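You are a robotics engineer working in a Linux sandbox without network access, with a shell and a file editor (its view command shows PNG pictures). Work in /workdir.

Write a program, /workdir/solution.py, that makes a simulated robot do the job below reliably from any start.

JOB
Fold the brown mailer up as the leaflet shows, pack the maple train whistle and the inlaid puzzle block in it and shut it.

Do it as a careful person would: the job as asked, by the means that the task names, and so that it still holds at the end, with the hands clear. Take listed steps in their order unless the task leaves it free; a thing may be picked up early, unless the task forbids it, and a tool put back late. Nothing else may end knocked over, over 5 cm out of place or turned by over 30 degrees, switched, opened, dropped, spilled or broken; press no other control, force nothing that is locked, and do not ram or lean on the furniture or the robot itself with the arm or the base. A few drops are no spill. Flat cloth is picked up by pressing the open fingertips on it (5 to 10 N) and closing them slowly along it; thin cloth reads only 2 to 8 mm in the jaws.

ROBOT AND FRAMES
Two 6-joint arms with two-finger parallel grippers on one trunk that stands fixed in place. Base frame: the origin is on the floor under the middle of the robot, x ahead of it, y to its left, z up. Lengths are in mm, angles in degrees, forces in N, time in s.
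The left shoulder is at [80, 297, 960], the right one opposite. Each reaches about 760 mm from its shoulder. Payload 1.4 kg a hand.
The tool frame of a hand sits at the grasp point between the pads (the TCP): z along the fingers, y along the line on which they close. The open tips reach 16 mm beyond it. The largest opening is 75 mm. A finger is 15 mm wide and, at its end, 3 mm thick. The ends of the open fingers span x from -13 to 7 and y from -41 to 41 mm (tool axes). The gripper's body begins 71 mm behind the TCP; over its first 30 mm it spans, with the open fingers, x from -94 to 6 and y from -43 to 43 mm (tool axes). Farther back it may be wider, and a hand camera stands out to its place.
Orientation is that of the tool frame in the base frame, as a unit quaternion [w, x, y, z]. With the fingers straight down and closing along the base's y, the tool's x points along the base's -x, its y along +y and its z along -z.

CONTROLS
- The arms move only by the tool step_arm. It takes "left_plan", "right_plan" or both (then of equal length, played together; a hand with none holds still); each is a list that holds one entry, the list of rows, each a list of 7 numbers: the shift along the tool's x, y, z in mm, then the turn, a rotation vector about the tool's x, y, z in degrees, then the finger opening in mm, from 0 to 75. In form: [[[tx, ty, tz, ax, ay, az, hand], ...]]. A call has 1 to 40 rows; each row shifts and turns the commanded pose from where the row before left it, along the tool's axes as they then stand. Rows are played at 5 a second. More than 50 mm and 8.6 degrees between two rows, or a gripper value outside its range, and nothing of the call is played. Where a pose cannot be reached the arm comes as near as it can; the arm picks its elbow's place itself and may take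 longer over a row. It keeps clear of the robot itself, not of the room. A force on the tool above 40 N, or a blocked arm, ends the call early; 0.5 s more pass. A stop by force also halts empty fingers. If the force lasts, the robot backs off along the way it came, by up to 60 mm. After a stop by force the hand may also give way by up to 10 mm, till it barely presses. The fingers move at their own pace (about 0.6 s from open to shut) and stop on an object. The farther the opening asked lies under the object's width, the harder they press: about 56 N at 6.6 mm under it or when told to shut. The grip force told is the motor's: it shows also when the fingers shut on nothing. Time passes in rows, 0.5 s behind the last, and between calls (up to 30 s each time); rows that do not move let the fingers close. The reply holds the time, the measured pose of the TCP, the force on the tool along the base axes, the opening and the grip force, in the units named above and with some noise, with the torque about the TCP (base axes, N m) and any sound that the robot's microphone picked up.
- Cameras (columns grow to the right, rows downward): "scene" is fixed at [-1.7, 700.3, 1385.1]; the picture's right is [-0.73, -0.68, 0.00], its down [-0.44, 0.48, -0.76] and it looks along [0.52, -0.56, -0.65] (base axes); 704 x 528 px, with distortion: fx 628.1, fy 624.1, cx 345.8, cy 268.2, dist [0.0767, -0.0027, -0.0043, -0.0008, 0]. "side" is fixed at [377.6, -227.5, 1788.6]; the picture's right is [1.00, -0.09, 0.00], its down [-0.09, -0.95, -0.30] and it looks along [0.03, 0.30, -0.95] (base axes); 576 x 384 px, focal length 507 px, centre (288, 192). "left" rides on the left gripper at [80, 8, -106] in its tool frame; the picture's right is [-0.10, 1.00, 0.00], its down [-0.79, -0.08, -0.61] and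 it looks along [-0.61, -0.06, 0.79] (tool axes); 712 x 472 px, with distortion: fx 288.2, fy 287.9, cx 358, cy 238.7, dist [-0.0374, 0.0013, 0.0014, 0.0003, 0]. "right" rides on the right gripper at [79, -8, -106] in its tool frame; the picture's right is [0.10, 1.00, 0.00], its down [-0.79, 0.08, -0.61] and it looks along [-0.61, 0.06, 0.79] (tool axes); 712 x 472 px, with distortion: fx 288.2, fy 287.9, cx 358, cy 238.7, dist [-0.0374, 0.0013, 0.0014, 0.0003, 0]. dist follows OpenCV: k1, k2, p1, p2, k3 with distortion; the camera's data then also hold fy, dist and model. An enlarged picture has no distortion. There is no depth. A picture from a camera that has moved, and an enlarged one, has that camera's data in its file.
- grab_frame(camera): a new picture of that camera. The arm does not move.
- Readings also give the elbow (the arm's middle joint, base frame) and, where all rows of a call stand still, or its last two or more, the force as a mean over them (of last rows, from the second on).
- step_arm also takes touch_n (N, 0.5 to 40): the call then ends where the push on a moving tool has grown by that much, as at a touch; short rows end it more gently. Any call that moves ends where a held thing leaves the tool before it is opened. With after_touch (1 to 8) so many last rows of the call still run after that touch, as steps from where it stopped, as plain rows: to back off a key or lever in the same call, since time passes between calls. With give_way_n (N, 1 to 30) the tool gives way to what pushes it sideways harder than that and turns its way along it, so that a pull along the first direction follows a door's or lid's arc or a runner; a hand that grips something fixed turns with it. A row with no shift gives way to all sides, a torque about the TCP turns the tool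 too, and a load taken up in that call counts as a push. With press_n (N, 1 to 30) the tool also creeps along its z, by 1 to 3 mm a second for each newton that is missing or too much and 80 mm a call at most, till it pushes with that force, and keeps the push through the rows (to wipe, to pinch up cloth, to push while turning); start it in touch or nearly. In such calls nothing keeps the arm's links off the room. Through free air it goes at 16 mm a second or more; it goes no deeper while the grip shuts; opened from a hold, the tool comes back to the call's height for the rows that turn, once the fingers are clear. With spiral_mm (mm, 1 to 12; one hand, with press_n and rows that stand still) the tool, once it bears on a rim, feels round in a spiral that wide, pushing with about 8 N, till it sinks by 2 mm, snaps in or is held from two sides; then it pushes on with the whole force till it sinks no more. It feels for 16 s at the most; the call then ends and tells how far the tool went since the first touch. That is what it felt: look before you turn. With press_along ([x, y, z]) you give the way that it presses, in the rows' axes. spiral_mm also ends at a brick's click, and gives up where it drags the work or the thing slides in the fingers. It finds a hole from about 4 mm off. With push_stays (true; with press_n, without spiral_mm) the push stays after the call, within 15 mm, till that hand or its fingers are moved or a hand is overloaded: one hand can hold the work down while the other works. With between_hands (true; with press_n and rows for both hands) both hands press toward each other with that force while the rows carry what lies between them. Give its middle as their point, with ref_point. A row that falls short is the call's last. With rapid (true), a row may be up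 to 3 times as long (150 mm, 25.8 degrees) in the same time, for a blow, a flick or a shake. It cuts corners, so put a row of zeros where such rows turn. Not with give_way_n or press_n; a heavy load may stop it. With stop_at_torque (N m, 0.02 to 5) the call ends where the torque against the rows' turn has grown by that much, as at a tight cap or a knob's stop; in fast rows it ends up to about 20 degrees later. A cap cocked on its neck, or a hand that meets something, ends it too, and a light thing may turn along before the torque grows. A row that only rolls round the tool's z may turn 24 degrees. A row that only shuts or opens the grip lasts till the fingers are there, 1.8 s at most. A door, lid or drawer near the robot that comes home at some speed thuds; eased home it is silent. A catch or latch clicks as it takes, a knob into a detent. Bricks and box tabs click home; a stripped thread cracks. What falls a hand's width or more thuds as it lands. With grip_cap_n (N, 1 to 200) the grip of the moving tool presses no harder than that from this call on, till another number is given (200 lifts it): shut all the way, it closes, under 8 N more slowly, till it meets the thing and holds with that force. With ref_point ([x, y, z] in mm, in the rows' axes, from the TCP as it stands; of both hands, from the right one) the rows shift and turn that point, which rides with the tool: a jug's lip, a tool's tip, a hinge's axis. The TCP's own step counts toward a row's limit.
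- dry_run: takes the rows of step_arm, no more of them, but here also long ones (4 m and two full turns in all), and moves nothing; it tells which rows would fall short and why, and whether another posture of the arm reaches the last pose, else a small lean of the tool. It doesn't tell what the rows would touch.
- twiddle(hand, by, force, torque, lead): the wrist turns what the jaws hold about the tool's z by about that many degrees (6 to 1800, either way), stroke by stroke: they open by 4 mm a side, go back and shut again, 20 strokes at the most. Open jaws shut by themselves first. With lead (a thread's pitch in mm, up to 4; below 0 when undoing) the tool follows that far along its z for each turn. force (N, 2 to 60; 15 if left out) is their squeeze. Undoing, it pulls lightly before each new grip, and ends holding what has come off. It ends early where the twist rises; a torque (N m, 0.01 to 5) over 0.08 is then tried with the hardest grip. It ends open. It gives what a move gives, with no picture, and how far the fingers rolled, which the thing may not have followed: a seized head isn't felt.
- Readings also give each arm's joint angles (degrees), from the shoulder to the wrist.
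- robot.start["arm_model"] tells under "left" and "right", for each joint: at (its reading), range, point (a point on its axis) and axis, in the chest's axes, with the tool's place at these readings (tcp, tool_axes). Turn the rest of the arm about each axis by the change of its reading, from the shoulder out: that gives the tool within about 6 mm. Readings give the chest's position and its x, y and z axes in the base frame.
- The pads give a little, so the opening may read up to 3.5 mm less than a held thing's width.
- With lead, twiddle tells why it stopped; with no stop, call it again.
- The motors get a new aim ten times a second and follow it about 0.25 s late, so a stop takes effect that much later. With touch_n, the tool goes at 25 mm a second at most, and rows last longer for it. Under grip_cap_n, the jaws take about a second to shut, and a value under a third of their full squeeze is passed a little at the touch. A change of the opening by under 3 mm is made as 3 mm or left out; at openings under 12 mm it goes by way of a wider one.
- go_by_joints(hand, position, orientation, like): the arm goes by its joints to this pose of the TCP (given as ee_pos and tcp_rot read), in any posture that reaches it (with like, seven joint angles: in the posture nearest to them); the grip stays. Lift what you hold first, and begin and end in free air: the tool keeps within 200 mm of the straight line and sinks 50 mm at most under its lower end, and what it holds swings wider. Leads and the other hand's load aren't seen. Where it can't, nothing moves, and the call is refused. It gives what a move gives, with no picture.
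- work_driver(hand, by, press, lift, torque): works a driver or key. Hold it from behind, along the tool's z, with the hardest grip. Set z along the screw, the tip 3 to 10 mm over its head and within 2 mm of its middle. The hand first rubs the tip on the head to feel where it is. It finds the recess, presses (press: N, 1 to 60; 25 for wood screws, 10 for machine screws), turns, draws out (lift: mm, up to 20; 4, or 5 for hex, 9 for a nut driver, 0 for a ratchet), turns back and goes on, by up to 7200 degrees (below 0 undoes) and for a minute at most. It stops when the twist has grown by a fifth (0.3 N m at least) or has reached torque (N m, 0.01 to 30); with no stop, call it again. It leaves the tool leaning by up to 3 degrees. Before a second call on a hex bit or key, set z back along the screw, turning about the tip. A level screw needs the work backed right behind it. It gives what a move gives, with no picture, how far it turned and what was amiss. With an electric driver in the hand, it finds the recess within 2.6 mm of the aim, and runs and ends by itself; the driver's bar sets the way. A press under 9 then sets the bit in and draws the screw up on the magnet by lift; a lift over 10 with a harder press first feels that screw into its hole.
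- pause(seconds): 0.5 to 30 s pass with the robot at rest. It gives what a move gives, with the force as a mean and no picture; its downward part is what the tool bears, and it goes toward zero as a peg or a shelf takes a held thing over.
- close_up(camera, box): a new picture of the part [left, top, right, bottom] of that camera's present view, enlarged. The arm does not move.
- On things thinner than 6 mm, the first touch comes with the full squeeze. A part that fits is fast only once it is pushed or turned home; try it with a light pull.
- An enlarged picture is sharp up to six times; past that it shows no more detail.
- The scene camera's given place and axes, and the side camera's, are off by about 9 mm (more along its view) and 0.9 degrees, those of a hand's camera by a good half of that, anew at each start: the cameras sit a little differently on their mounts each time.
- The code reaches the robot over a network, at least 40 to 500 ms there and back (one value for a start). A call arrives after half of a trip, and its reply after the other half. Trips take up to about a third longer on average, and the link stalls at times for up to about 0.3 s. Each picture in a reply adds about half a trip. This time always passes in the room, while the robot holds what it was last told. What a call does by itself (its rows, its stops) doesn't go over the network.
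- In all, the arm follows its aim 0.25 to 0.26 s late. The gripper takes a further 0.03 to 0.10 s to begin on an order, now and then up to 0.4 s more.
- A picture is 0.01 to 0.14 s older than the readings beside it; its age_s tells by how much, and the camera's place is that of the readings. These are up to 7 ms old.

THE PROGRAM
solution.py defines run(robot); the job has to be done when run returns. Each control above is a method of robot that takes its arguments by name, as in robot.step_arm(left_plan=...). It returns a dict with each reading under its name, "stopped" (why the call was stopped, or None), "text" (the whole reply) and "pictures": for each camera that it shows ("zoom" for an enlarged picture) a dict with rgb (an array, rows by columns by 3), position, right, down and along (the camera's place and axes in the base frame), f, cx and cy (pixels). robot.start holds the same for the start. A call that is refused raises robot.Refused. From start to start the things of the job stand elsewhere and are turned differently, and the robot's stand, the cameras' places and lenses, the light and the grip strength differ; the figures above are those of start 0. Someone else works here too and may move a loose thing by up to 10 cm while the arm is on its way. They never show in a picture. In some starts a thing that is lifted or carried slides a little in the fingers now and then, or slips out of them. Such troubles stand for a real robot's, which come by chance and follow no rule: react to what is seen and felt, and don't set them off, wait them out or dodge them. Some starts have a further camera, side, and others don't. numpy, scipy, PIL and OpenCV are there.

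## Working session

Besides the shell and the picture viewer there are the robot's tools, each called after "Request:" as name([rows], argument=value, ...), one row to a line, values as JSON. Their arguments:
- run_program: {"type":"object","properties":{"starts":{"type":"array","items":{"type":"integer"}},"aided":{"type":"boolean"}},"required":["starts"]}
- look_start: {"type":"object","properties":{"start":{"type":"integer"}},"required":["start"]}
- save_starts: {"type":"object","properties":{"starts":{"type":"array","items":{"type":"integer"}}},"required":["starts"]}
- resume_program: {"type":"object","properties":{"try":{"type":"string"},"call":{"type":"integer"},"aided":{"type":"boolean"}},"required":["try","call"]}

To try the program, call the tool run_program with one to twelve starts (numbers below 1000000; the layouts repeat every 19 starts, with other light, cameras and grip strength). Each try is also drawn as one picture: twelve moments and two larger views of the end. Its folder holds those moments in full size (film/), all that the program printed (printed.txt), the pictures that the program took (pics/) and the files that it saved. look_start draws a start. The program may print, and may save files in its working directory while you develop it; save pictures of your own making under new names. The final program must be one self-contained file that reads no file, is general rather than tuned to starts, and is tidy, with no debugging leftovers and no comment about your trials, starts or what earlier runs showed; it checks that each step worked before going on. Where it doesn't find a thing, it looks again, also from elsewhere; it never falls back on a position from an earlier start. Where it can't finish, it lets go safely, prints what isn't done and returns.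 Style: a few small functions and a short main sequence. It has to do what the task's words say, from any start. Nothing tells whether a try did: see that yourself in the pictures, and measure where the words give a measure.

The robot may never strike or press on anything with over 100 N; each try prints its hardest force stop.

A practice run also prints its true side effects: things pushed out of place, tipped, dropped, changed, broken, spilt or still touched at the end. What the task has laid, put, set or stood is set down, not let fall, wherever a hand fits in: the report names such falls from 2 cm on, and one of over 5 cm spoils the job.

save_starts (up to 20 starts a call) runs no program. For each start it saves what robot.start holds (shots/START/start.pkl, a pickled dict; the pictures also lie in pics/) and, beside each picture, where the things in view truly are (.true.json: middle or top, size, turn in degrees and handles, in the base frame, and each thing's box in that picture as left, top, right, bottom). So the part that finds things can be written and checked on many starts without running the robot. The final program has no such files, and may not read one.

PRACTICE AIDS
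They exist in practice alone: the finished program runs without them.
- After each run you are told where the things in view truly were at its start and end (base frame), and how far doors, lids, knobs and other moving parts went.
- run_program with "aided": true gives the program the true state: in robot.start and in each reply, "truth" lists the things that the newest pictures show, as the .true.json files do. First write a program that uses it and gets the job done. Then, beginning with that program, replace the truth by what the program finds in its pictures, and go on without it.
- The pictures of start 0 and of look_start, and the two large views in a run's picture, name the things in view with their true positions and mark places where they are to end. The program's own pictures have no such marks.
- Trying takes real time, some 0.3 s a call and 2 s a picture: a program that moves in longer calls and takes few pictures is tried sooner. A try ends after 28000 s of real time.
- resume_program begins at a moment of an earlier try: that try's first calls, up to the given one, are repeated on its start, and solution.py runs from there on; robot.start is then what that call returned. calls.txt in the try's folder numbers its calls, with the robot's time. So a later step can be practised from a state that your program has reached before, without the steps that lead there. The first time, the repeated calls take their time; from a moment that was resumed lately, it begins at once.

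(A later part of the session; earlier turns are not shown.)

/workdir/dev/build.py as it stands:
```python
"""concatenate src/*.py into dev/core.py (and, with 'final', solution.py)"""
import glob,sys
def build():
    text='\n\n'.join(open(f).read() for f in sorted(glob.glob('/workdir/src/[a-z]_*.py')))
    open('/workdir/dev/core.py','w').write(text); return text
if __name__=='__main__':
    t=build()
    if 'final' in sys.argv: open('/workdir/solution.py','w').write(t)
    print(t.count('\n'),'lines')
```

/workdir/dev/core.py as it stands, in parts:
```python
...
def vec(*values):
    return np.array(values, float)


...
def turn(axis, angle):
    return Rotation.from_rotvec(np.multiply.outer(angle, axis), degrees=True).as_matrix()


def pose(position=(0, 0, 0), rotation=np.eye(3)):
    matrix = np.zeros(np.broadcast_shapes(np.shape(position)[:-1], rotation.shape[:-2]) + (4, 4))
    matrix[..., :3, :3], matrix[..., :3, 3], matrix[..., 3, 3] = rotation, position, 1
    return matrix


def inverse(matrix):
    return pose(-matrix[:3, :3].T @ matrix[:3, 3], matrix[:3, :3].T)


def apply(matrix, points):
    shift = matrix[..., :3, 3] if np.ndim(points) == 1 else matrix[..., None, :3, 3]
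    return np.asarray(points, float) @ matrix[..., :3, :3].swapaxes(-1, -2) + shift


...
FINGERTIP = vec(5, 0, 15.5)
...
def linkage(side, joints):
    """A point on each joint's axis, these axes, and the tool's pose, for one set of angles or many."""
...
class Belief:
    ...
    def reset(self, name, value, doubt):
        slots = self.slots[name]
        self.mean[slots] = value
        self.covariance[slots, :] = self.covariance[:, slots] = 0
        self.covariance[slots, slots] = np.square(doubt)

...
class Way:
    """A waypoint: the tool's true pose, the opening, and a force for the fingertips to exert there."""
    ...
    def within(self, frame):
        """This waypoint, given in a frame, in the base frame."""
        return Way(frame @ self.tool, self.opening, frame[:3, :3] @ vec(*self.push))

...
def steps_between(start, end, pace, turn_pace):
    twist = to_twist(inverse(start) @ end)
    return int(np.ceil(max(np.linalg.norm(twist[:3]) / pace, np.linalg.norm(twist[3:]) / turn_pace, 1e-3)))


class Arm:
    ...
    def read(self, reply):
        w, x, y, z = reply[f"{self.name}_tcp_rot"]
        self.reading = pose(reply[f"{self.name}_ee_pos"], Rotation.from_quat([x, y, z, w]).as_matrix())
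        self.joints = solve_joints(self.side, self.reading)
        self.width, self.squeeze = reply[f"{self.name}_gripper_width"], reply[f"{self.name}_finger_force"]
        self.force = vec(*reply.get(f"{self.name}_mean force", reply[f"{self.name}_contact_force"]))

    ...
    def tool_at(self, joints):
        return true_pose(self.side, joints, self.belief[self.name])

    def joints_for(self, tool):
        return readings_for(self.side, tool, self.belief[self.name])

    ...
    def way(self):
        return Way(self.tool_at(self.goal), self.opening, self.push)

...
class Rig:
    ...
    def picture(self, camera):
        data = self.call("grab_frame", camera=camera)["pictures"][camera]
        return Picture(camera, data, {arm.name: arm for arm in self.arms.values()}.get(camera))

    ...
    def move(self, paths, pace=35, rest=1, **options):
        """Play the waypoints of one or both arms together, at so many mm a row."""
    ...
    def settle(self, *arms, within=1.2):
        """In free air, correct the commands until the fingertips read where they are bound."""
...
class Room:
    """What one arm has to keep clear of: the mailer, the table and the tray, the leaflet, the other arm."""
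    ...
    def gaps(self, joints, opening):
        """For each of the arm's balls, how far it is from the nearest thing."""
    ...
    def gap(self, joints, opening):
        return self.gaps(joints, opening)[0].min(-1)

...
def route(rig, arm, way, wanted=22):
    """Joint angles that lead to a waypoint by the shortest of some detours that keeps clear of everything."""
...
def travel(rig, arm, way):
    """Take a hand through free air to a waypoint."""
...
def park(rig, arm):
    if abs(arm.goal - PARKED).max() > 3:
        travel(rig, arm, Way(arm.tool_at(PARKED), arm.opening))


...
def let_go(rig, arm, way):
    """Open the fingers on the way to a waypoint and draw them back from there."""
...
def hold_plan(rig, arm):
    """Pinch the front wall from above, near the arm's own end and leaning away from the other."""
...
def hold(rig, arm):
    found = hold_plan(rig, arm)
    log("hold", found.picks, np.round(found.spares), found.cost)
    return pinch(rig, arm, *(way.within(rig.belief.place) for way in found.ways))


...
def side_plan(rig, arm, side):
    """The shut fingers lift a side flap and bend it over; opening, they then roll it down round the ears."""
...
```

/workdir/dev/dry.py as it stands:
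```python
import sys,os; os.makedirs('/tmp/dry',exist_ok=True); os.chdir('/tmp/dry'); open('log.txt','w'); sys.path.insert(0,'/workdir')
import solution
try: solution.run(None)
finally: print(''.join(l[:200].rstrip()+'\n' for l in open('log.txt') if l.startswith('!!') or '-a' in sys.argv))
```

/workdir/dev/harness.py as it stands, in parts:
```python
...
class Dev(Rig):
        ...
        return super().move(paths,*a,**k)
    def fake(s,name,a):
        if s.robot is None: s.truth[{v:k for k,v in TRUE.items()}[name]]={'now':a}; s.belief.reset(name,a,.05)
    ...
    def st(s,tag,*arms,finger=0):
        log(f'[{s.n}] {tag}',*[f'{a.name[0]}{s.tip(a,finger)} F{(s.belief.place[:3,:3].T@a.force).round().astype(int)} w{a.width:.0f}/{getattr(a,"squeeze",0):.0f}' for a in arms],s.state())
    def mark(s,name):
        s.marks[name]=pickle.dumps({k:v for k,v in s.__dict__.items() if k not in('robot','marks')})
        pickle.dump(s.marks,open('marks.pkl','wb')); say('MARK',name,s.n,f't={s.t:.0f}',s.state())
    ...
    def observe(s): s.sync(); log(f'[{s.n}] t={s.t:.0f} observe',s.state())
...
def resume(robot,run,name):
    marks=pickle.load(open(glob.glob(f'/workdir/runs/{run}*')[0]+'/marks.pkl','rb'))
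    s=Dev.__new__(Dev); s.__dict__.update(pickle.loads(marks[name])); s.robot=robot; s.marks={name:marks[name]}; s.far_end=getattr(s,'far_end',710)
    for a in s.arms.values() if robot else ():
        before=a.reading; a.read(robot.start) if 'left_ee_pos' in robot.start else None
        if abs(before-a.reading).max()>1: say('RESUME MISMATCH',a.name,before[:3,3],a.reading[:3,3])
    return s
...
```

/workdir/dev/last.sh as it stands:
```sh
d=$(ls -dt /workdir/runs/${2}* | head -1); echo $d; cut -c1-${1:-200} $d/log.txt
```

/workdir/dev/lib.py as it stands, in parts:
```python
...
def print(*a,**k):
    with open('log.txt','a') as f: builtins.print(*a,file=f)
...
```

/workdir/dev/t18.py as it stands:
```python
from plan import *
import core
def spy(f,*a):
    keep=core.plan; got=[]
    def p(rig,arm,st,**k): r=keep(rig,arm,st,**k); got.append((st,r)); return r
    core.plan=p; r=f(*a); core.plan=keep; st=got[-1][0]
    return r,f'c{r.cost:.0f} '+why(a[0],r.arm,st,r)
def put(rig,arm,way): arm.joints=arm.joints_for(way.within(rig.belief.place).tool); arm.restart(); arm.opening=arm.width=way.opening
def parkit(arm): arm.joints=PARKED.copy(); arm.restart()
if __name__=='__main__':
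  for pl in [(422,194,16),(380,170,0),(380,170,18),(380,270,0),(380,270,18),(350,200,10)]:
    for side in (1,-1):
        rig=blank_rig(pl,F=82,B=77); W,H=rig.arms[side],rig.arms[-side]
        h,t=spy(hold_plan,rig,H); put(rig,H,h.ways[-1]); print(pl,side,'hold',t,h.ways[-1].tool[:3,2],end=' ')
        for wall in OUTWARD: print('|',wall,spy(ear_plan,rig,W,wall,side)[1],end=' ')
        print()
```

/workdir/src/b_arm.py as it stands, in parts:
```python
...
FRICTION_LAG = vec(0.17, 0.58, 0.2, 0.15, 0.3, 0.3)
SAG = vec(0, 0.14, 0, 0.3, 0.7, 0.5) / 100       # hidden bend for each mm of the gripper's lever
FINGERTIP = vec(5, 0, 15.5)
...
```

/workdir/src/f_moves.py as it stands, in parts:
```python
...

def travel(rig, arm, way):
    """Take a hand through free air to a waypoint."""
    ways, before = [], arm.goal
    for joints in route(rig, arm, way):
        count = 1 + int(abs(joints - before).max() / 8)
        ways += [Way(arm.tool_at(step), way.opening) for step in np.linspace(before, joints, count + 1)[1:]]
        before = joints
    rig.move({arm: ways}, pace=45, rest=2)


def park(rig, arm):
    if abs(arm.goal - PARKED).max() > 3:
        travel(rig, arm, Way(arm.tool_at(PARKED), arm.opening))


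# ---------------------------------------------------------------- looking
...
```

```bash
cd /workdir; cat > solution.py <<'EOF'
import sys; sys.path.insert(0,'/workdir/dev')
from plan import *
def run(robot):
    rig=resume(robot,'040','ears'); L,R=rig.left,rig.right
    park(rig,R); let_go(rig,L,L.way); park(rig,L)
    side=1
    W,H=rig.arms[side],rig.arms[-side]
    rig.observe(); hold(rig,H); rig.observe(); rig.mark('held')
    P=rig.belief.place; held=H.way
    found=side_plan(rig,W,side); ways=[w.within(P) for w in found.ways]
    travel(rig,W,ways[0]); rig.settle(W)
    tilt=P@pose((0,-side*98,0),turn(X,side*7))@pose((0,side*98,0))@inverse(P)
    rig.move({H:[held.within(tilt)]},pace=6); rig.st('tilted',H)
    rig.move({W:ways[1:3]},pace=10); rig.st('under',W); rig.picture('scene')
    rig.move({W:[ways[3]],H:[held]},pace=10); rig.st('up',W,H)
    for i,w in enumerate(ways[4:-2]):
        rig.move({W:[w]},pace=10,rest=2); rig.st(f'w{i+4}',W,finger=-side)
        if i in (4,7): rig.picture('scene')
    rig.move({W:[ways[-3]]},rest=4); rig.st('shut',W,H)
    rig.move({W:ways[-2:]},pace=10); rig.st('out',W); rig.picture('scene')
    rig.mark('side')
EOF
python3 dev/dry.py
```

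```text
MARK held 209 t=681 F=90 B=70 Lf=91 Lb=90 Rf=79 Rb=-1 | [423. 189.  14.] z741 t0
MARK side 226 t=681 F=90 B=70 Lf=91 Lb=90 Rf=79 Rb=-1 | [423. 189.  14.] z741 t0
```

Request:
resume_program(try="040_start9", call=202, aided=true)

```text
start 9: the program ran to its end; ended at 747 s after 34 calls; force stops 0; side effects: none; picture: runs/041_start9/film.png
truly, at the start (base frame, mm): brown mailer middle [409.0, 166.0, 741.0], turned -82.0 degrees; maple train whistle middle [441.0, -247.0, 752.0], turned -82.0 degrees; brown mailer inside top [413.0, 167.0, 743.0], turned -82.0 degrees; inlaid puzzle block middle [528.0, -239.0, 752.0], turned -89.0 degrees; brown mailer front wall middle [322.0, 154.0, 741.0], turned to 0.0 degrees (shut 90.0, open 0.0); brown mailer right front ear middle [340.0, 34.0, 741.0], turned to -0.0 degrees (shut 90.0, open 0.0); brown mailer left front ear middle [305.0, 274.0, 741.0], turned to -0.0 degrees (shut 90.0, open 0.0); brown mailer right outer wall middle [427.0, 40.0, 741.0], turned to -0.0 degrees (shut 90.0, open 0.0); brown mailer right wall top middle [432.0, 7.0, 741.0], turned to 0.0 degrees (shut 90.0, open 0.0); brown mailer left outer wall middle [390.0, 293.0, 741.0], turned to -0.0 degrees (shut 90.0, open 0.0); brown mailer back wall middle [497.0, 179.0, 741.0], turned to -0.0 degrees (shut 90.0, open 0.0); brown mailer right inner wall middle [437.0, -25.0, 741.0], turned to 0.0 degrees (shut 90.0, open 0.0); brown mailer left wall top middle [386.0, 326.0, 741.0], turned to 0.0 degrees (shut 90.0, open 0.0); brown mailer right back ear middle [513.0, 59.0, 741.0], turned to 0.0 degrees (shut 90.0, open 0.0); brown mailer left inner wall middle [381.0, 357.0, 741.0], turned to 0.0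 degrees (shut 90.0, open 0.0); brown mailer left back ear middle [478.0, 299.0, 741.0], turned to 0.0 degrees (shut 90.0, open 0.0)
truly, at the end (base frame, mm): brown mailer middle [446.0, 196.0, 742.0], turned -77.0 degrees; maple train whistle middle [441.0, -247.0, 752.0], turned -82.0 degrees; brown mailer inside top [450.0, 197.0, 743.0], turned -77.0 degrees; inlaid puzzle block middle [528.0, -239.0, 752.0], turned -89.0 degrees; brown mailer front wall middle [386.0, 182.0, 771.0], turned to 85.4 degrees (shut 90.0, open 0.0); brown mailer right front ear middle [434.0, 91.0, 772.0], turned to 78.6 degrees (shut 90.0, open 0.0); brown mailer left front ear middle [389.0, 284.0, 772.0], turned to 83.0 degrees (shut 90.0, open 0.0); brown mailer left back ear middle [466.0, 302.0, 777.0], turned to 82.0 degrees (shut 90.0, open 0.0); brown mailer left outer wall middle [416.0, 321.0, 742.0], turned to 0.7 degrees (shut 90.0, open 0.0); brown mailer left lid wing middle [516.0, 325.0, 852.0], turned to 0.1 degrees (shut 90.0, open 0.0); brown mailer left wall top middle [409.0, 353.0, 742.0], turned to -0.0 degrees (shut 90.0, open 0.0); brown mailer right outer wall middle [475.0, 72.0, 742.0], turned to -0.1 degrees (shut 90.0, open 0.0); brown mailer left inner wall middle [401.0, 384.0, 743.0], turned to 0.0 degrees (shut 90.0, open 0.0); brown mailer back wall middle [513.0, 212.0, 770.0], turned to 70.8 degrees (shut 90.0, open 0.0); brown mailer right wall top middle [483.0, 40.0, 742.0], turned to 0.1 degrees (shut 90.0, open 0.0); brown mailer lid middle [541.0, 219.0, 851.0], turned to -0.2 degrees (shut 90.0, open 0.0)
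truly, parts that move: brown mailer front wall turns from 90 (shut) to 0 (open) degrees: 0 at the start, 0 to 92.3 on the way, 85.4 at the end; brown mailer right front ear turns from 90 (shut) to 0 (open) degrees: -0 at the start, -3.6 to 149.1 on the way, 78.6 at the end; brown mailer left front ear turns from 90 (shut) to 0 (open) degrees: -0 at the start, -13.7 to 152.3 on the way, 83 at the end; brown mailer right outer wall turns from 90 (shut) to 0 (open) degrees: -0 at the start, -0.1 to 0.1 on the way, -0.1 at the end; brown mailer right wall top turns from 90 (shut) to 0 (open) degrees: 0 at the start, 0 to 1.2 on the way, 0.1 at the end; brown mailer left outer wall turns from 90 (shut) to 0 (open) degrees: -0 at the start, -0 to 1 on the way, 0.7 at the end; brown mailer back wall turns from 90 (shut) to 0 (open) degrees: -0 at the start, -0 to 76.7 on the way, 70.8 at the end; brown mailer right inner wall turns from 90 (shut) to 0 (open) degrees: 0 at the start, -0.1 to 0.9 on the way, -0.1 at the end
MARK held 212 t=712 F=86 B=71 Lf=91 Lb=90 Rf=79 Rb=-1 | [444. 209.  15.] z741 t0
MARK side 236 t=746 F=85 B=71 LO=1 Lf=83 Lb=82 Rf=79 Rb=-1 | [446. 196.  13.] z742 t0
```

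```bash
cd /workdir; sh dev/last.sh 190; python3 dev/mont.py -c 2 -w 640
```

```text
/workdir/runs/041_start9
[205] away l[-56.3  66.3  72.6] F[-1  0 -2] w32/0 F=86 B=70 Lf=91 Lb=90 Rf=79 Rb=-1 | [423. 189.  14.] z741 t0
[206] t=696 observe F=86 B=70 Lf=91 Lb=90 Rf=79 Rb=-1 | [423. 189.  14.] z741 t0
hold [np.int64(81), np.int64(81), np.int64(81)] [14. 11. 12.] 0.2524785562746948
[211] around r[-58.2 -30.8  57.1] F[-4 -2  1] w32/0 F=87 B=71 Lf=91 Lb=90 Rf=79 Rb=-1 | [444. 209.  15.] z741 t0
[212] shut r[-63.4 -40.6  34.1] F[-4 -2  1] w0/40 F=86 B=71 Lf=91 Lb=90 Rf=79 Rb=-1 | [444. 209.  15.] z741 t0
[212] t=712 observe F=86 B=71 Lf=91 Lb=90 Rf=79 Rb=-1 | [444. 209.  15.] z741 t0
MARK held 212 t=712 F=86 B=71 Lf=91 Lb=90 Rf=79 Rb=-1 | [444. 209.  15.] z741 t0
[217] tilted r[-89.  -56.8  38.8] F[ 3  1 -2] w0/41 F=86 B=71 Lf=91 Lb=90 Rf=79 Rb=-1 | [444. 209.  15.] z741 t0
[218] under l[ -1.1 203.3   6.9] F[ 2  2 -1] w0/41 F=86 B=71 Lf=91 Lb=90 Rf=79 Rb=-1 | [450. 194.  15.] z741 t0
[220] up l[ -1.5 190.   40. ] F[ 2  1 -1] w0/41 r[-89.5 -53.   34.1] F[-3 -1  0] w0/41 F=86 B=71 Lf=91 Lb=90 Rf=79 Rb=-1 | [450. 194.  15.] z741 t0
[221] w4 l[  0.  167.6  72.2] F[ 3  2 -1] w0/41 F=86 B=71 Lf=91 Lb=90 Rf=79 Rb=-1 | [450. 194.  15.] z741 t0
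[222] w5 l[ -1.6 138.8  93.2] F[ 3  1 -1] w0/41 F=86 B=71 Lf=91 Lb=90 Rf=79 Rb=-1 | [450. 194.  15.] z741 t0
[223] w6 l[ -2.2 103.9 103.3] F[ 3  0 -1] w0/40 F=86 B=71 Lf=91 Lb=90 Rf=79 Rb=-1 | [450. 194.  15.] z741 t0
[224] w7 l[-1.3 68.6 99.7] F[ 2  0 -1] w33/0 F=86 B=71 Lf=91 Lb=90 Rf=79 Rb=-1 | [450. 194.  15.] z741 t0
[225] w8 l[-2.8 55.5 88.6] F[0 0 1] w48/0 F=86 B=71 Lf=91 Lb=90 Rf=79 Rb=-1 | [450. 194.  15.] z741 t0
[227] w9 l[-3.  49.4 69. ] F[ 3  1 -1] w55/0 F=86 B=71 Lf=91 Lb=90 Rf=79 Rb=-1 | [450. 194.  15.] z741 t0
[228] w10 l[-2.7 48.6 52.9] F[0 0 1] w52/0 F=86 B=71 Lf=91 Lb=90 Rf=79 Rb=-1 | [450. 194.  15.] z741 t0
[229] w11 l[-4.6 56.  38. ] F[-3  1  1] w45/0 F=86 B=71 Lf=91 Lb=90 Rf=79 Rb=-1 | [450. 194.  15.] z741 t0
[231] w12 l[-4.7 65.8 27.4] F[-3  1  0] w33/0 F=86 B=71 Lf=91 Lb=90 Rf=79 Rb=-1 | [450. 194.  15.] z741 t0
[232] w13 l[-4.  78.8 22. ] F[-3  1  1] w20/0 F=86 B=71 Lf=88 Lb=88 Rf=79 Rb=-1 | [450. 194.  15.] z741 t0
[233] w14 l[-3.2 89.3 21.5] F[-1  0  2] w2/53 F=85 B=71 LO=1 Lf=83 Lb=82 Rf=79 Rb=-1 | [446. 196.  13.] z743 t1
[234] shut l[-3.2 91.3 21.4] F[-2  0  2] w2/53 r[-89.1 -52.5  33.8] F[-2 -1  1] w0/40 F=85 B=71 LO=1 Lf=83 Lb=82 Rf=79 Rb=-1 | [446. 196.  13.] z743 t1
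[235] out l[-3.9 92.1 81.5] F[ 1 -1 -2] w28/0 F=85 B=71 LO=1 Lf=83 Lb=82 Rf=79 Rb=-1 | [446. 196.  13.] z742 t0
MARK side 236 t=746 F=85 B=71 LO=1 Lf=83 Lb=82 Rf=79 Rb=-1 | [446. 196.  13.] z742 t0
/workdir/runs/041_start9 4
```

```bash
cd /workdir; sed -n '203,213p' runs/041_start9/calls.txt | cut -c1-200; cat > dev/t20.py <<'EOF'
from t18 import *
rig=resume(None,'040','ears'); L,R=rig.left,rig.right
parkit(L); parkit(R); R.opening=0; rig.belief.reset('front',86,.1)
h=hold_plan(rig,R); way=h.ways[0].within(rig.belief.place)
before=R.goal; room=Room(rig,R)
for j in route(rig,R,way):
    print('node',j)
    for q in np.linspace(before,j,2+int(abs(j-before).max()/6))[1:]:
        M=R.tool_at(q); g=room.gap(q,32); k=min(room.last,key=room.last.get)
        print(apply(inverse(rig.belief.place)@M,FINGERTIP),round(g),k,rig.gaps(R,Way(M,32),25))
    before=j
EOF
cd dev; python3 t20.py
```

```text
203 686.8 s step_arm
204 688.2 s step_arm
205 689.9 s step_arm
206 696.0 s step_arm
207 704.4 s step_arm
208 705.5 s step_arm
209 706.5 s step_arm
210 707.6 s step_arm
211 709.6 s step_arm
212 711.7 s step_arm
213 715.8 s step_arm
node [-45. -15. 110.  70.  90.   0.]
[-384.3 -582.7  259.8] 127 platform {}
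node [ 39.8  42.1  84.3  24.6  43.2 -55.9]
[-346.2 -584.5  255.5] 122 platform {}
[-306.8 -580.7  250.2] 116 platform {}
[-266.8 -570.9  244.1] 136 platform {}
[-227.2 -555.1  237.1] 158 platform {}
[-188.9 -533.   229.2] 155 platform {}
[-152.7 -504.9  220.6] 141 platform {}
[-119.8 -470.9  211.2] 125 platform {}
[ -90.8 -431.4  201. ] 153 platform {}
[ -66.8 -387.   190.2] 165 tray {}
[ -48.5 -338.3  178.8] 153 tray {}
[ -36.7 -286.2  166.8] 153 tray {}
[ -31.9 -231.5  154.2] 124 front {}
[ -34.6 -175.3  141.3] 79 front {}
[ -45.1 -118.7  127.9] 64 front {}
[-63.4 -62.9 114.3] 52 front {}
node [ 39.8  47.2  87.6  16.1  43.2 -55.9]
[-62.7 -62.6  89.1] 28 front {}
[-63.4 -62.9  64.3] 14 front {'F': (14.5, 'f+', [8, 16, 16]), 'Rf': (18.5, 'f+', [8, 16, -9])}
```

```bash
cd /workdir; python3 - <<'EOF'
import re
p='src/f_moves.py'; s=open(p).read()
a=s.index('def travel('); b=s.index('def park(')
s=s[:a]+'''def travel(rig, arm, way):
    """Take a hand through free air to a waypoint, easing in and out of each leg."""
    ways, before = [], arm.goal
    for joints in route(rig, arm, way):
        if abs(joints - before).max() > 0.01:
            tools = arm.tool_at(np.linspace(before, joints, 6))
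            count = 4 + sum(steps_between(start, end, 7, 1.1) for start, end in zip(tools, tools[1:])) // 4
            shares = (1 - np.cos(np.linspace(0, np.pi, count + 1)[1:])) / 2
            ways += [Way(tool, way.opening) for tool in arm.tool_at(before + np.outer(shares, joints - before))]
        before = joints
    rig.move({arm: ways or [way]}, pace=45, rest=2)
    rig.st("come", arm)


'''+s[b:]
open(p,'w').write(s)
EOF
cd dev; python3 build.py; cd ..; python3 dev/dry.py
```

```text
1089 lines
MARK held 211 t=681 F=90 B=70 Lf=91 Lb=90 Rf=79 Rb=-1 | [423. 189.  14.] z741 t0
MARK side 228 t=681 F=90 B=70 Lf=91 Lb=90 Rf=79 Rb=-1 | [423. 189.  14.] z741 t0
```

Request:
resume_program(try="040_start9", call=202, aided=true)

```text
start 9: the program ran to its end; ended at 757 s after 38 calls; force stops 0; side effects: none; picture: runs/042_start9/film.png
truly, at the start (base frame, mm): brown mailer middle [409.0, 166.0, 741.0], turned -82.0 degrees; maple train whistle middle [441.0, -247.0, 752.0], turned -82.0 degrees; brown mailer inside top [413.0, 167.0, 743.0], turned -82.0 degrees; inlaid puzzle block middle [528.0, -239.0, 752.0], turned -89.0 degrees; brown mailer front wall middle [322.0, 154.0, 741.0], turned to 0.0 degrees (shut 90.0, open 0.0); brown mailer right front ear middle [340.0, 34.0, 741.0], turned to -0.0 degrees (shut 90.0, open 0.0); brown mailer left front ear middle [305.0, 274.0, 741.0], turned to -0.0 degrees (shut 90.0, open 0.0); brown mailer right outer wall middle [427.0, 40.0, 741.0], turned to -0.0 degrees (shut 90.0, open 0.0); brown mailer right wall top middle [432.0, 7.0, 741.0], turned to 0.0 degrees (shut 90.0, open 0.0); brown mailer left outer wall middle [390.0, 293.0, 741.0], turned to -0.0 degrees (shut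 90.0, open 0.0); brown mailer back wall middle [497.0, 179.0, 741.0], turned to -0.0 degrees (shut 90.0, open 0.0); brown mailer right inner wall middle [437.0, -25.0, 741.0], turned to 0.0 degrees (shut 90.0, open 0.0); brown mailer left wall top middle [386.0, 326.0, 741.0], turned to 0.0 degrees (shut 90.0, open 0.0); brown mailer right back ear middle [513.0, 59.0, 741.0], turned to 0.0 degrees (shut 90.0, open 0.0); brown mailer left inner wall middle [381.0, 357.0, 741.0], turned to 0.0 degrees (shut 90.0, open 0.0); brown mailer left back ear middle [478.0, 299.0, 741.0], turned to 0.0 degrees (shut 90.0, open 0.0)
truly, at the end (base frame, mm): brown mailer middle [450.0, 201.0, 742.0], turned -75.0 degrees; maple train whistle middle [441.0, -247.0, 752.0], turned -82.0 degrees; brown mailer inside top [453.0, 202.0, 743.0], turned -75.0 degrees; inlaid puzzle block middle [528.0, -239.0, 752.0], turned -89.0 degrees; brown mailer front wall middle [390.0, 184.0, 771.0], turned to 85.4 degrees (shut 90.0, open 0.0); brown mailer left front ear middle [388.0, 289.0, 772.0], turned to 74.4 degrees (shut 90.0, open 0.0); brown mailer right front ear middle [442.0, 95.0, 772.0], turned to 78.6 degrees (shut 90.0, open 0.0); brown mailer left back ear middle [465.0, 310.0, 776.0], turned to 75.1 degrees (shut 90.0, open 0.0); brown mailer left outer wall middle [416.0, 324.0, 742.0], turned to 0.6 degrees (shut 90.0, open 0.0); brown mailer left lid wing middle [514.0, 331.0, 853.0], turned to 0.1 degrees (shut 90.0, open 0.0); brown mailer left wall top middle [407.0, 356.0, 742.0], turned to -0.0 degrees (shut 90.0, open 0.0); brown mailer left inner wall middle [399.0, 387.0, 742.0], turned to -0.0 degrees (shut 90.0, open 0.0); brown mailer right outer wall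 middle [483.0, 77.0, 742.0], turned to -0.1 degrees (shut 90.0, open 0.0); brown mailer back wall middle [516.0, 219.0, 770.0], turned to 71.1 degrees (shut 90.0, open 0.0); brown mailer lid middle [543.0, 226.0, 852.0], turned to -0.1 degrees (shut 90.0, open 0.0); brown mailer right back ear middle [547.0, 102.0, 768.0], turned to -0.7 degrees (shut 90.0, open 0.0)
truly, parts that move: brown mailer front wall turns from 90 (shut) to 0 (open) degrees: 0 at the start, 0 to 90.2 on the way, 85.4 at the end; brown mailer right front ear turns from 90 (shut) to 0 (open) degrees: -0 at the start, -0 to 78.6 on the way, 78.6 at the end; brown mailer left front ear turns from 90 (shut) to 0 (open) degrees: -0 at the start, -0 to 90.9 on the way, 74.4 at the end; brown mailer right outer wall turns from 90 (shut) to 0 (open) degrees: -0 at the start, -0.1 to -0 on the way, -0.1 at the end; brown mailer right wall top turns from 90 (shut) to 0 (open) degrees: 0 at the start, 0 to 0.1 on the way, 0.1 at the end; brown mailer left outer wall turns from 90 (shut) to 0 (open) degrees: -0 at the start, -0 to 0.6 on the way, 0.6 at the end; brown mailer back wall turns from 90 (shut) to 0 (open) degrees: -0 at the start, -0 to 71.2 on the way, 71.1 at the end; brown mailer right inner wall turns from 90 (shut) to 0 (open) degrees: 0 at the start, -0.1 to 0 on the way, -0.1 at the end
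MARK held 215 t=720 F=86 B=71 Lf=91 Lb=90 Rf=79 Rb=-1 | [446. 215.  14.] z741 t0
MARK side 240 t=756 F=85 B=71 Lf=74 Lb=75 Rf=79 Rb=-1 | [450. 201.  15.] z742 t0
```

```bash
cd /workdir; sh dev/last.sh 190; python3 dev/mont.py -c 2 -w 640
```

```text
/workdir/runs/042_start9
[203] come r[-393.3 -572.3  248.4] F[ 1 -1  0] w0/41 F=90 B=70 Lf=91 Lb=90 Rf=79 Rb=-1 | [423. 189.  14.] z741 t0
[205] away l[-56.3  66.4  72.7] F[-1  0 -1] w32/0 F=86 B=70 Lf=91 Lb=90 Rf=79 Rb=-1 | [423. 189.  14.] z741 t0
[207] come l[-134.6  304.6  257.3] F[ 0  0 -1] w32/0 F=86 B=70 Lf=91 Lb=90 Rf=79 Rb=-1 | [423. 189.  14.] z741 t0
[207] t=700 observe F=86 B=70 Lf=91 Lb=90 Rf=79 Rb=-1 | [423. 189.  14.] z741 t0
hold [np.int64(81), np.int64(81), np.int64(81)] [14. 11. 12.] 0.2524785562746948
[209] come r[-87.7 -63.8  28.4] F[0 0 1] w32/0 F=90 B=70 Lf=91 Lb=90 Rf=79 Rb=-1 | [427. 191.  15.] z741 t0
[214] around r[-56.2 -28.3  58.5] F[-4 -2  1] w32/0 F=86 B=71 Lf=91 Lb=90 Rf=79 Rb=-1 | [446. 214.  14.] z741 t0
[215] shut r[-60.3 -37.8  36.1] F[-1  0  1] w0/41 F=86 B=71 Lf=91 Lb=90 Rf=79 Rb=-1 | [446. 215.  14.] z741 t0
[215] t=720 observe F=86 B=71 Lf=91 Lb=90 Rf=79 Rb=-1 | [446. 215.  14.] z741 t0
MARK held 215 t=720 F=86 B=71 Lf=91 Lb=90 Rf=79 Rb=-1 | [446. 215.  14.] z741 t0
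[216] come l[  3.7 256.   39.2] F[-3 -2  1] w0/41 F=86 B=71 Lf=91 Lb=90 Rf=79 Rb=-1 | [446. 215.  14.] z741 t0
[221] tilted r[-89.  -60.8  38.8] F[ 2  1 -1] w0/40 F=86 B=71 Lf=91 Lb=90 Rf=79 Rb=-1 | [446. 215.  14.] z741 t0
[222] under l[ -2.4 206.8   4.9] F[ 1  2 -2] w0/41 F=86 B=71 Lf=91 Lb=90 Rf=79 Rb=-1 | [451. 199.  16.] z741 t0
[224] up l[ -4.  193.4  40.3] F[ 2  2 -2] w0/41 r[-88.6 -57.6  36.8] F[-3 -1  2] w0/40 F=86 B=71 Lf=91 Lb=90 Rf=79 Rb=-1 | [451. 198.  16.] z741 t0
[225] w4 l[ -2.1 170.8  70.5] F[ 3  2 -1] w0/41 F=86 B=71 Lf=91 Lb=90 Rf=79 Rb=-1 | [451. 198.  16.] z741 t0
[226] w5 l[ -3. 143.  91.] F[ 2  1 -1] w0/41 F=86 B=71 Lf=91 Lb=90 Rf=79 Rb=-1 | [451. 198.  16.] z741 t0
[227] w6 l[ -3.2 106.7 101. ] F[ 3  1 -1] w0/41 F=86 B=71 Lf=91 Lb=90 Rf=79 Rb=-1 | [451. 198.  16.] z741 t0
[228] w7 l[-4.1 72.7 97.7] F[ 3  1 -1] w33/0 F=86 B=71 Lf=91 Lb=90 Rf=79 Rb=-1 | [451. 198.  16.] z741 t0
[229] w8 l[-4.  58.9 86.7] F[0 0 1] w48/0 F=86 B=71 Lf=91 Lb=90 Rf=79 Rb=-1 | [451. 198.  16.] z741 t0
[231] w9 l[-4.6 52.1 68.4] F[ 3  1 -1] w55/0 F=86 B=71 Lf=91 Lb=90 Rf=79 Rb=-1 | [451. 198.  16.] z741 t0
[232] w10 l[-4.1 52.8 51.9] F[0 1 2] w52/0 F=86 B=71 Lf=91 Lb=90 Rf=79 Rb=-1 | [451. 198.  16.] z741 t0
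[233] w11 l[-6.2 60.1 36.7] F[-3  1  1] w45/0 F=86 B=71 Lf=91 Lb=90 Rf=79 Rb=-1 | [451. 198.  16.] z741 t0
[235] w12 l[-5.8 70.3 26.2] F[-3  1  0] w33/0 F=86 B=71 Lf=91 Lb=90 Rf=79 Rb=-1 | [451. 198.  16.] z741 t0
[236] w13 l[-6.1 83.2 20. ] F[-3  1  1] w20/0 F=86 B=71 Lf=81 Lb=82 Rf=79 Rb=-1 | [451. 199.  16.] z741 t0
[237] w14 l[-5.8 94.6 19.7] F[-3  0  2] w2/53 F=86 B=71 Lf=74 Lb=75 Rf=79 Rb=-1 | [449. 200.  15.] z742 t1
[238] shut l[-5.7 96.4 19.7] F[-2  0  2] w2/53 r[-88.5 -56.7  36.7] F[-2 -1  0] w0/40 F=86 B=71 Lf=74 Lb=75 Rf=79 Rb=-1 | [450. 200.  15.] z742 t1
[239] out l[-6.4 96.8 79.9] F[ 0  0 -1] w27/0 F=85 B=71 Lf=74 Lb=75 Rf=79 Rb=-1 | [450. 201.  15.] z742 t0
MARK side 240 t=756 F=85 B=71 Lf=74 Lb=75 Rf=79 Rb=-1 | [450. 201.  15.] z742 t0
/workdir/runs/042_start9 4
```

```bash
cd /workdir/dev; python3 -c "
from plan import *
for run,m in (('039','B'),('039','F'),('040','ears'),('042','held')):
    rig=resume(None,run,m)
    for a in rig.arms.values(): print(run,m,a.name,'trim',a.trim,'goal-joints',a.goal-a.joints,'cmd-goal',a.command-a.goal)
"
```

```text
039 B left trim [ 0.2  0.2 -0.5  0.  -0.2  0.3] goal-joints [ 0.2 -0.   1.  -0.4  0.3  0.2] cmd-goal [-0.  -0.4 -0.3  0.2  0.1 -0. ]
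039 B right trim [0. 0. 0. 0. 0. 0.] goal-joints [ 0.4  1.2 -1.   0.3 -0.2  0.2] cmd-goal [-0.2 -0.6  0.2 -0.2  0.3 -0.3]
039 F left trim [ 0.  -0.5  0.2  0.4 -0.   0.4] goal-joints [ 0.2  0.5 -0.6  0.1  0.1 -0.1] cmd-goal [-0.2 -1.1 -0.   0.5  0.3  0.7]
039 F right trim [-0.2 -1.1 -0.1 -3.   0.1 -0.5] goal-joints [ 0.7  1.8 -0.2  3.  -0.1  0.6] cmd-goal [-0.4 -1.7  0.1 -2.8  0.4 -0.8]
040 ears left trim [ 0.3 -1.8  0.1  0.2 -0.1  1.1] goal-joints [ 0.1  1.1 -0.8 -0.5 -0.7 -0.1] cmd-goal [ 0.1 -0.5  0.4  1.1  1.8  0.8]
040 ears right trim [ 1.9  3.   0.2  3.   3.  -0.7] goal-joints [-1.9 -3.1 -0.7 -2.6 -3.2  0.5] cmd-goal [ 1.8  2.4  0.4  3.1  2.7 -1. ]
042 held left trim [ 0.3 -1.8  0.1  0.2 -0.1  1.1] goal-joints [ 0.1  1.7 -0.3  0.1  0.2 -0.6] cmd-goal [ 0.1 -2.4 -0.1  0.4  0.2  1.4]
042 held right trim [-0.2 -1.7 -0.4 -0.5 -0.   0.5] goal-joints [ 0.2  0.3 -0.9 -0.6 -1.8 -0.9] cmd-goal [-0.4  0.3  0.2  1.3  1.4  0.8]
```

```bash
cd /workdir; python3 - <<'EOF'
p='src/f_moves.py'; s=open(p).read()
s=s.replace('''    ways, before = [], arm.goal
    for joints in route''','''    ways, before, arm.trim = [], arm.goal, DROOP
    for joints in route''')
open(p,'w').write(s)
p='src/b_arm.py'; s=open(p).read()
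s=s.replace('''SAG = vec''','''DROOP = vec(0, -0.6, 0, 0, 0, 0)                 # what the commands must make up for the arm's weight
SAG = vec''')
open(p,'w').write(s)
p='dev/harness.py'; s=open(p).read()
s=s.replace('''    def fake(s''','''    def settle(s,*arms,**k):
        super().settle(*arms,**k)
        if s.robot is not None:
            for a in arms:
                with open('trim.txt','a') as f: builtins.print(a.side,*a.goal.round(2),*(a.command-a.joints).round(2),*a.heading.round(2),file=f)
    def fake(s''')
open(p,'w').write(s)
EOF
cd dev; python3 build.py; cd ..; python3 dev/dry.py
```

```text
1090 lines
MARK held 211 t=681 F=90 B=70 Lf=91 Lb=90 Rf=79 Rb=-1 | [423. 189.  14.] z741 t0
MARK side 228 t=681 F=90 B=70 Lf=91 Lb=90 Rf=79 Rb=-1 | [423. 189.  14.] z741 t0
```

Request:
resume_program(try="040_start9", call=202, aided=true)

```text
start 9: the program ran to its end; ended at 755 s after 35 calls; force stops 1, the hardest at 40 N; side effects: toy mailer front is still touched; toy mailer left inner is still touched; picture: runs/043_start9/film.png
truly, at the start (base frame, mm): brown mailer middle [409.0, 166.0, 741.0], turned -82.0 degrees; maple train whistle middle [441.0, -247.0, 752.0], turned -82.0 degrees; brown mailer inside top [413.0, 167.0, 743.0], turned -82.0 degrees; inlaid puzzle block middle [528.0, -239.0, 752.0], turned -89.0 degrees; brown mailer front wall middle [322.0, 154.0, 741.0], turned to 0.0 degrees (shut 90.0, open 0.0); brown mailer right front ear middle [340.0, 34.0, 741.0], turned to -0.0 degrees (shut 90.0, open 0.0); brown mailer left front ear middle [305.0, 274.0, 741.0], turned to -0.0 degrees (shut 90.0, open 0.0); brown mailer right outer wall middle [427.0, 40.0, 741.0], turned to -0.0 degrees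 (shut 90.0, open 0.0); brown mailer right wall top middle [432.0, 7.0, 741.0], turned to 0.0 degrees (shut 90.0, open 0.0); brown mailer left outer wall middle [390.0, 293.0, 741.0], turned to -0.0 degrees (shut 90.0, open 0.0); brown mailer back wall middle [497.0, 179.0, 741.0], turned to -0.0 degrees (shut 90.0, open 0.0); brown mailer right inner wall middle [437.0, -25.0, 741.0], turned to 0.0 degrees (shut 90.0, open 0.0); brown mailer left wall top middle [386.0, 326.0, 741.0], turned to 0.0 degrees (shut 90.0, open 0.0); brown mailer right back ear middle [513.0, 59.0, 741.0], turned to 0.0 degrees (shut 90.0, open 0.0); brown mailer left inner wall middle [381.0, 357.0, 741.0], turned to 0.0 degrees (shut 90.0, open 0.0); brown mailer left back ear middle [478.0, 299.0, 741.0], turned to 0.0 degrees (shut 90.0, open 0.0)
truly, at the end (base frame, mm): brown mailer middle [424.0, 195.0, 747.0], turned -76.0 degrees; maple train whistle middle [441.0, -247.0, 752.0], turned -82.0 degrees; brown mailer inside top [428.0, 196.0, 748.0], turned -76.0 degrees; inlaid puzzle block middle [528.0, -239.0, 752.0], turned -89.0 degrees; brown mailer left inner wall middle [405.0, 269.0, 815.0], turned to 69.8 degrees (shut 90.0, open 0.0); brown mailer left wall top middle [398.0, 298.0, 813.0], turned to 30.6 degrees (shut 90.0, open 0.0); brown mailer front wall middle [367.0, 179.0, 776.0], turned to 89.6 degrees (shut 90.0, open 0.0); brown mailer left outer wall middle [399.0, 295.0, 781.0], turned to 78.2 degrees (shut 90.0, open 0.0); brown mailer left front ear middle [369.0, 277.0, 780.0], turned to 91.1 degrees (shut 90.0, open 0.0); brown mailer right front ear middle [417.0, 89.0, 770.0], turned to 78.6 degrees (shut 90.0, open 0.0); brown mailer left back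 ear middle [441.0, 296.0, 785.0], turned to 88.7 degrees (shut 90.0, open 0.0); brown mailer left lid wing middle [487.0, 318.0, 865.0], turned to 0.1 degrees (shut 90.0, open 0.0); brown mailer right outer wall middle [456.0, 71.0, 742.0], turned to 2.2 degrees (shut 90.0, open 0.0); brown mailer back wall middle [489.0, 210.0, 775.0], turned to 74.3 degrees (shut 90.0, open 0.0); brown mailer lid middle [514.0, 213.0, 859.0], turned to -0.4 degrees (shut 90.0, open 0.0); brown mailer right back ear middle [519.0, 93.0, 768.0], turned to -0.6 degrees (shut 90.0, open 0.0)
truly, parts that move: brown mailer front wall turns from 90 (shut) to 0 (open) degrees: 0 at the start, 0 to 91.7 on the way, 89.6 at the end; brown mailer right front ear turns from 90 (shut) to 0 (open) degrees: -0 at the start, -0 to 78.6 on the way, 78.6 at the end; brown mailer left front ear turns from 90 (shut) to 0 (open) degrees: -0 at the start, -0 to 93.2 on the way, 91.1 at the end; brown mailer right outer wall turns from 90 (shut) to 0 (open) degrees: -0 at the start, -0 to 2.2 on the way, 2.2 at the end; brown mailer right wall top turns from 90 (shut) to 0 (open) degrees: 0 at the start, 0 to 2.7 on the way, 1.4 at the end; brown mailer left outer wall turns from 90 (shut) to 0 (open) degrees: -0 at the start, -0 to 90.5 on the way, 78.2 at the end; brown mailer back wall turns from 90 (shut) to 0 (open) degrees: -0 at the start, -0 to 74.3 on the way, 74.3 at the end; brown mailer right inner wall turns from 90 (shut) to 0 (open) degrees: 0 at the start, -0.1 to 0.2 on the way, 0.2 at the end
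MARK held 215 t=720 F=91 B=71 Lf=91 Lb=90 Rf=79 Rb=-1 | [419. 187.  14.] z741 t0
MARK side 237 t=755 F=90 B=74 LO=80 LT=30 LI=70 Lf=91 Lb=89 RO=2 RT=1 Rf=79 Rb=-1 | [424. 195.  14.] z747 t3
```

```bash
cd /workdir; sh dev/last.sh 190; python3 dev/mont.py -c 2 -w 640
```

```text
/workdir/runs/043_start9
[203] come r[-385.9 -582.7  264.5] F[1 0 0] w0/41 F=90 B=70 Lf=91 Lb=90 Rf=79 Rb=-1 | [423. 189.  14.] z741 t0
[205] away l[-56.9  66.8  72.7] F[-2 -1 -1] w32/0 F=86 B=70 Lf=91 Lb=90 Rf=79 Rb=-1 | [423. 189.  14.] z741 t0
[207] come l[-133.5  307.6  253.6] F[ 0 -1 -1] w32/0 F=86 B=70 Lf=91 Lb=90 Rf=79 Rb=-1 | [423. 189.  14.] z741 t0
[207] t=701 observe F=86 B=70 Lf=91 Lb=90 Rf=79 Rb=-1 | [423. 189.  14.] z741 t0
hold [np.int64(81), np.int64(81), np.int64(81)] [14. 11. 12.] 0.2524785562746948
[209] come r[-61.5 -62.2  69.7] F[0 0 1] w32/0 F=86 B=70 Lf=91 Lb=90 Rf=79 Rb=-1 | [423. 189.  14.] z741 t0
[214] around r[-61.8 -29.2  47.1] F[-3 -2  1] w32/0 F=86 B=70 Lf=91 Lb=90 Rf=79 Rb=-1 | [423. 189.  14.] z741 t0
[215] shut r[-61.6 -34.3  35.3] F[-3 -1  2] w2/53 F=91 B=71 Lf=91 Lb=90 Rf=79 Rb=-1 | [419. 187.  14.] z741 t0
[215] t=720 observe F=91 B=71 Lf=91 Lb=90 Rf=79 Rb=-1 | [419. 187.  14.] z741 t0
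MARK held 215 t=720 F=91 B=71 Lf=91 Lb=90 Rf=79 Rb=-1 | [419. 187.  14.] z741 t0
[216] come l[  1.8 257.1  30.3] F[-1 -1  1] w0/41 F=91 B=71 Lf=91 Lb=90 Rf=79 Rb=-1 | [419. 187.  14.] z741 t0
[218] tilted r[-56.2 -36.8  44.1] F[3 1 2] w2/53 F=91 B=71 Lf=91 Lb=90 RO=2 RT=3 Rf=79 Rb=-1 | [420. 186.  14.] z753 t5
   >> 219 stopped in row 7 (left hand): the force on the tool passed its limit at 40 N (the readings are from after the stop); the commanded pose is now the measured one
[219] under l[ -0.6 222.4   7.2] F[ 1  0 -1] w0/0 F=91 B=71 Lf=91 Lb=90 RO=2 RT=3 Rf=79 Rb=-1 | [420. 186.  14.] z753 t5
[221] up l[  2.3 200.1  40.3] F[2 3 0] w0/0 r[-54.7 -35.8  38.1] F[-4 -4  2] w2/53 F=92 B=71 LO=14 LI=10 Lf=91 Lb=90 RO=1 RT=1 Rf=79 Rb=-1 | [425. 182.  13.] z743 t1
[222] w4 l[  2.2 178.9  70.3] F[2 3 0] w0/0 F=92 B=71 LO=32 LI=10 Lf=91 Lb=90 RO=1 RT=1 Rf=79 Rb=-1 | [425. 182.  13.] z743 t1
[223] w5 l[  1.4 147.   91.2] F[ 3  2 -1] w0/0 F=92 B=71 LO=56 LI=7 Lf=91 Lb=90 RO=1 RT=1 Rf=79 Rb=-1 | [425. 182.  13.] z743 t1
[224] w6 l[ -0.2 110.6 100.1] F[2 2 0] w0/0 F=92 B=71 LO=78 LI=6 Lf=91 Lb=90 RO=1 RT=1 Rf=79 Rb=-1 | [425. 183.  13.] z743 t1
[225] w7 l[-1.  76.7 98. ] F[2 2 2] w33/0 F=92 B=71 LO=90 LI=13 Lf=91 Lb=92 RO=1 RT=1 Rf=79 Rb=-1 | [425. 183.  13.] z743 t1
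[226] w8 l[-1.  60.  86.9] F[0 1 3] w48/0 F=92 B=71 LO=90 LI=14 Lf=91 Lb=96 RO=1 RT=1 Rf=79 Rb=-1 | [425. 183.  13.] z743 t1
[228] w9 l[-1.  51.7 73.9] F[2 2 3] w55/0 F=92 B=72 LO=90 LT=57 LI=23 Lf=91 Lb=100 RO=1 RT=1 Rf=79 Rb=-1 | [425. 183.  13.] z743 t1
[229] w10 l[-0.7 51.3 55.9] F[-3  2  5] w52/0 F=91 B=71 LO=90 LT=43 LI=66 Lf=93 Lb=96 RO=1 RT=1 Rf=79 Rb=-1 | [425. 183.  13.] z743 t1
[230] w11 l[ 1.6 53.  44.7] F[-3  1  6] w43/5 F=91 B=72 LO=90 LT=33 LI=90 Lf=91 Lb=93 RO=1 RT=1 Rf=79 Rb=-1 | [425. 184.  13.] z743 t1
[232] w12 l[ 2.  59.2 40.5] F[-4  3 10] w36/20 F=91 B=72 LO=89 LT=26 LI=106 Lf=91 Lb=89 RO=1 RT=1 Rf=79 Rb=-1 | [426. 184.  13.] z741 t0
[233] w13 l[ 2.  62.8 38.1] F[-4  2 13] w32/49 F=91 B=73 LO=90 LT=24 LI=112 Lf=91 Lb=89 RO=1 RT=1 Rf=79 Rb=-1 | [426. 184.  13.] z741 t0
[234] w14 l[ 2.6 64.7 37.8] F[-4  1 14] w31/46 F=91 B=73 LO=90 LT=26 LI=112 Lf=91 Lb=89 RO=1 RT=1 Rf=79 Rb=-1 | [426. 184.  13.] z741 t0
[235] shut l[ 3.  82.2 36.8] F[-4  1 14] w29/44 r[-54.2 -35.5  35.5] F[-2 -3  2] w2/54 F=91 B=74 LO=90 LT=28 LI=113 Lf=91 Lb=89 RO=1 RT=1 Rf=79 Rb=-1 | [426. 184.  13.] z741 t0
[236] out l[-4.4 97.1 79.7] F[ 0  0 -1] w28/0 F=90 B=74 LO=81 LT=30 LI=71 Lf=91 Lb=89 RO=2 RT=1 Rf=79 Rb=-1 | [424. 196.  15.] z748 t3
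MARK side 237 t=755 F=90 B=74 LO=80 LT=30 LI=70 Lf=91 Lb=89 RO=2 RT=1 Rf=79 Rb=-1 | [424. 195.  14.] z747 t3
/workdir/runs/043_start9 4
```

View /workdir/my/m.png

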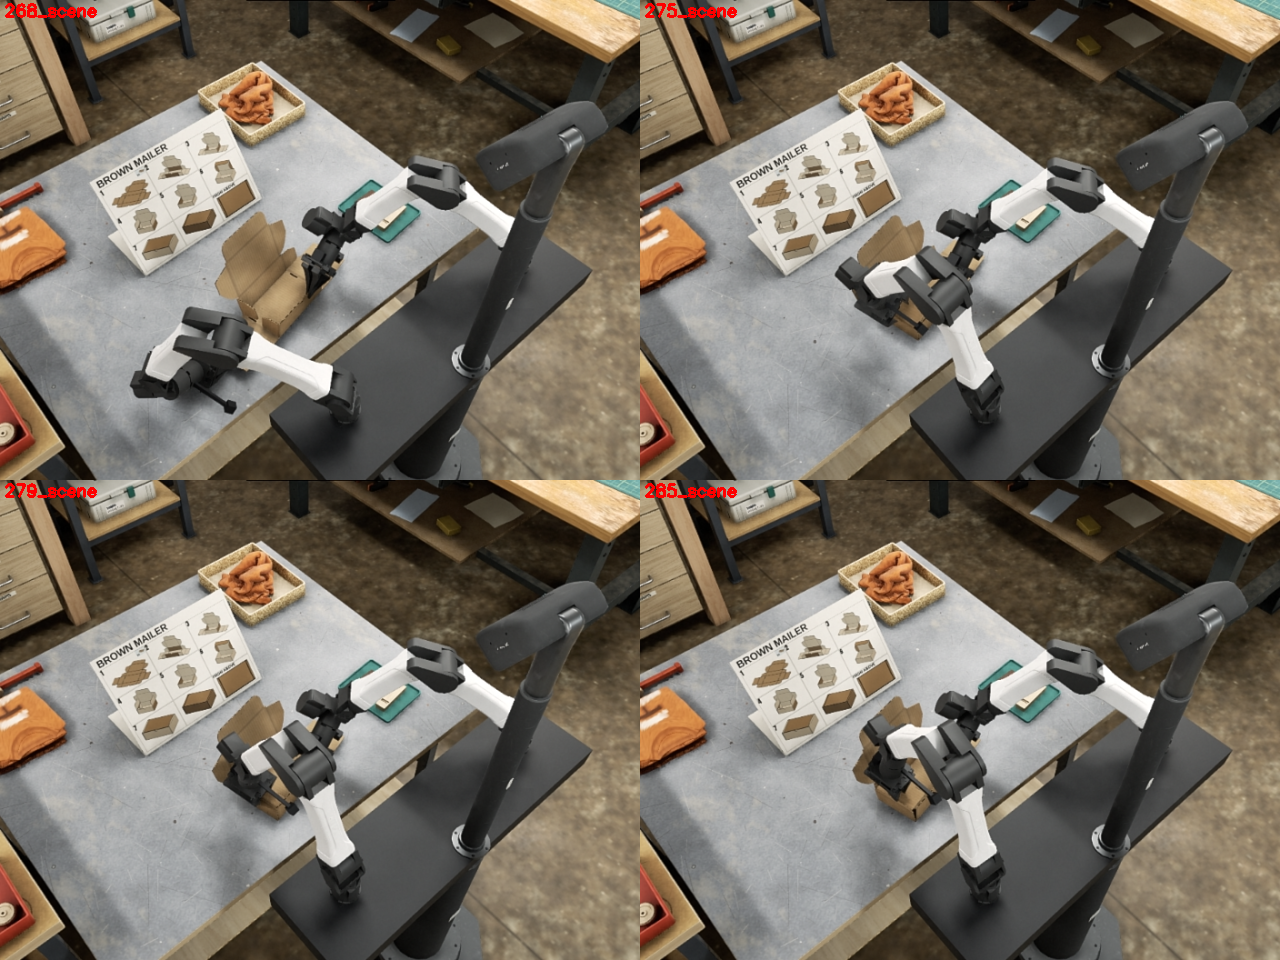

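```bash
cd /workdir/dev; python3 -c "
from plan import *
rig=resume(None,'043','held'); W=rig.left
found=side_plan(rig,W,1)
for w in found.ways[:4]:
    q=W.joints_for(w.within(rig.belief.place).tool); P,ax,M=linkage(1,q)
    J=np.hstack([np.cross(ax,M[:3,3]-P)/1000,ax]).T
    print(q, np.abs(np.linalg.inv(J.T)[:3]).sum(1), rig.gaps(W,w.within(rig.belief.place),30))
"; cat ../runs/043_start9/trim.txt; ls ../runs/043_start9
```

```text
[-44.5  55.2  86.9  62.3  44.8 -36.6] [11.  16.9  4.9] {'table': (27.0, 'f+')}
[-42.   56.4  91.1  54.7  43.8 -33.3] [10.7 16.8  5.4] {'LI': (12.3, 'f-', [8, -2, 16]), 'table': (4.0, 'f+')}
[-38.   53.3  97.3  47.6  42.3 -27.9] [10.5 16.7  5.6] {'LI': (0.6, 'f+', [8, 2, 16]), 'table': (4.0, 'f+')}
[-36.2  46.4  99.8  50.1  41.7 -25.4] [10.4 16.7  5.5] {}
-1 40.28 46.14 89.92 13.31 44.13 -54.29 0.13 -0.24 0.18 -0.23 -0.58 -0.11 1.0 1.0 1.0 -0.93 -1.0 -1.0
1 -44.54 55.25 86.94 62.3 44.84 -36.56 0.07 0.39 -0.05 0.14 -0.66 -0.29 0.84 1.0 -1.0 -0.99 -0.99 -1.0
calls.txt
film
film.png
log.txt
marks.pkl
obs
pics
printed.txt
solution.py
trim.txt
```

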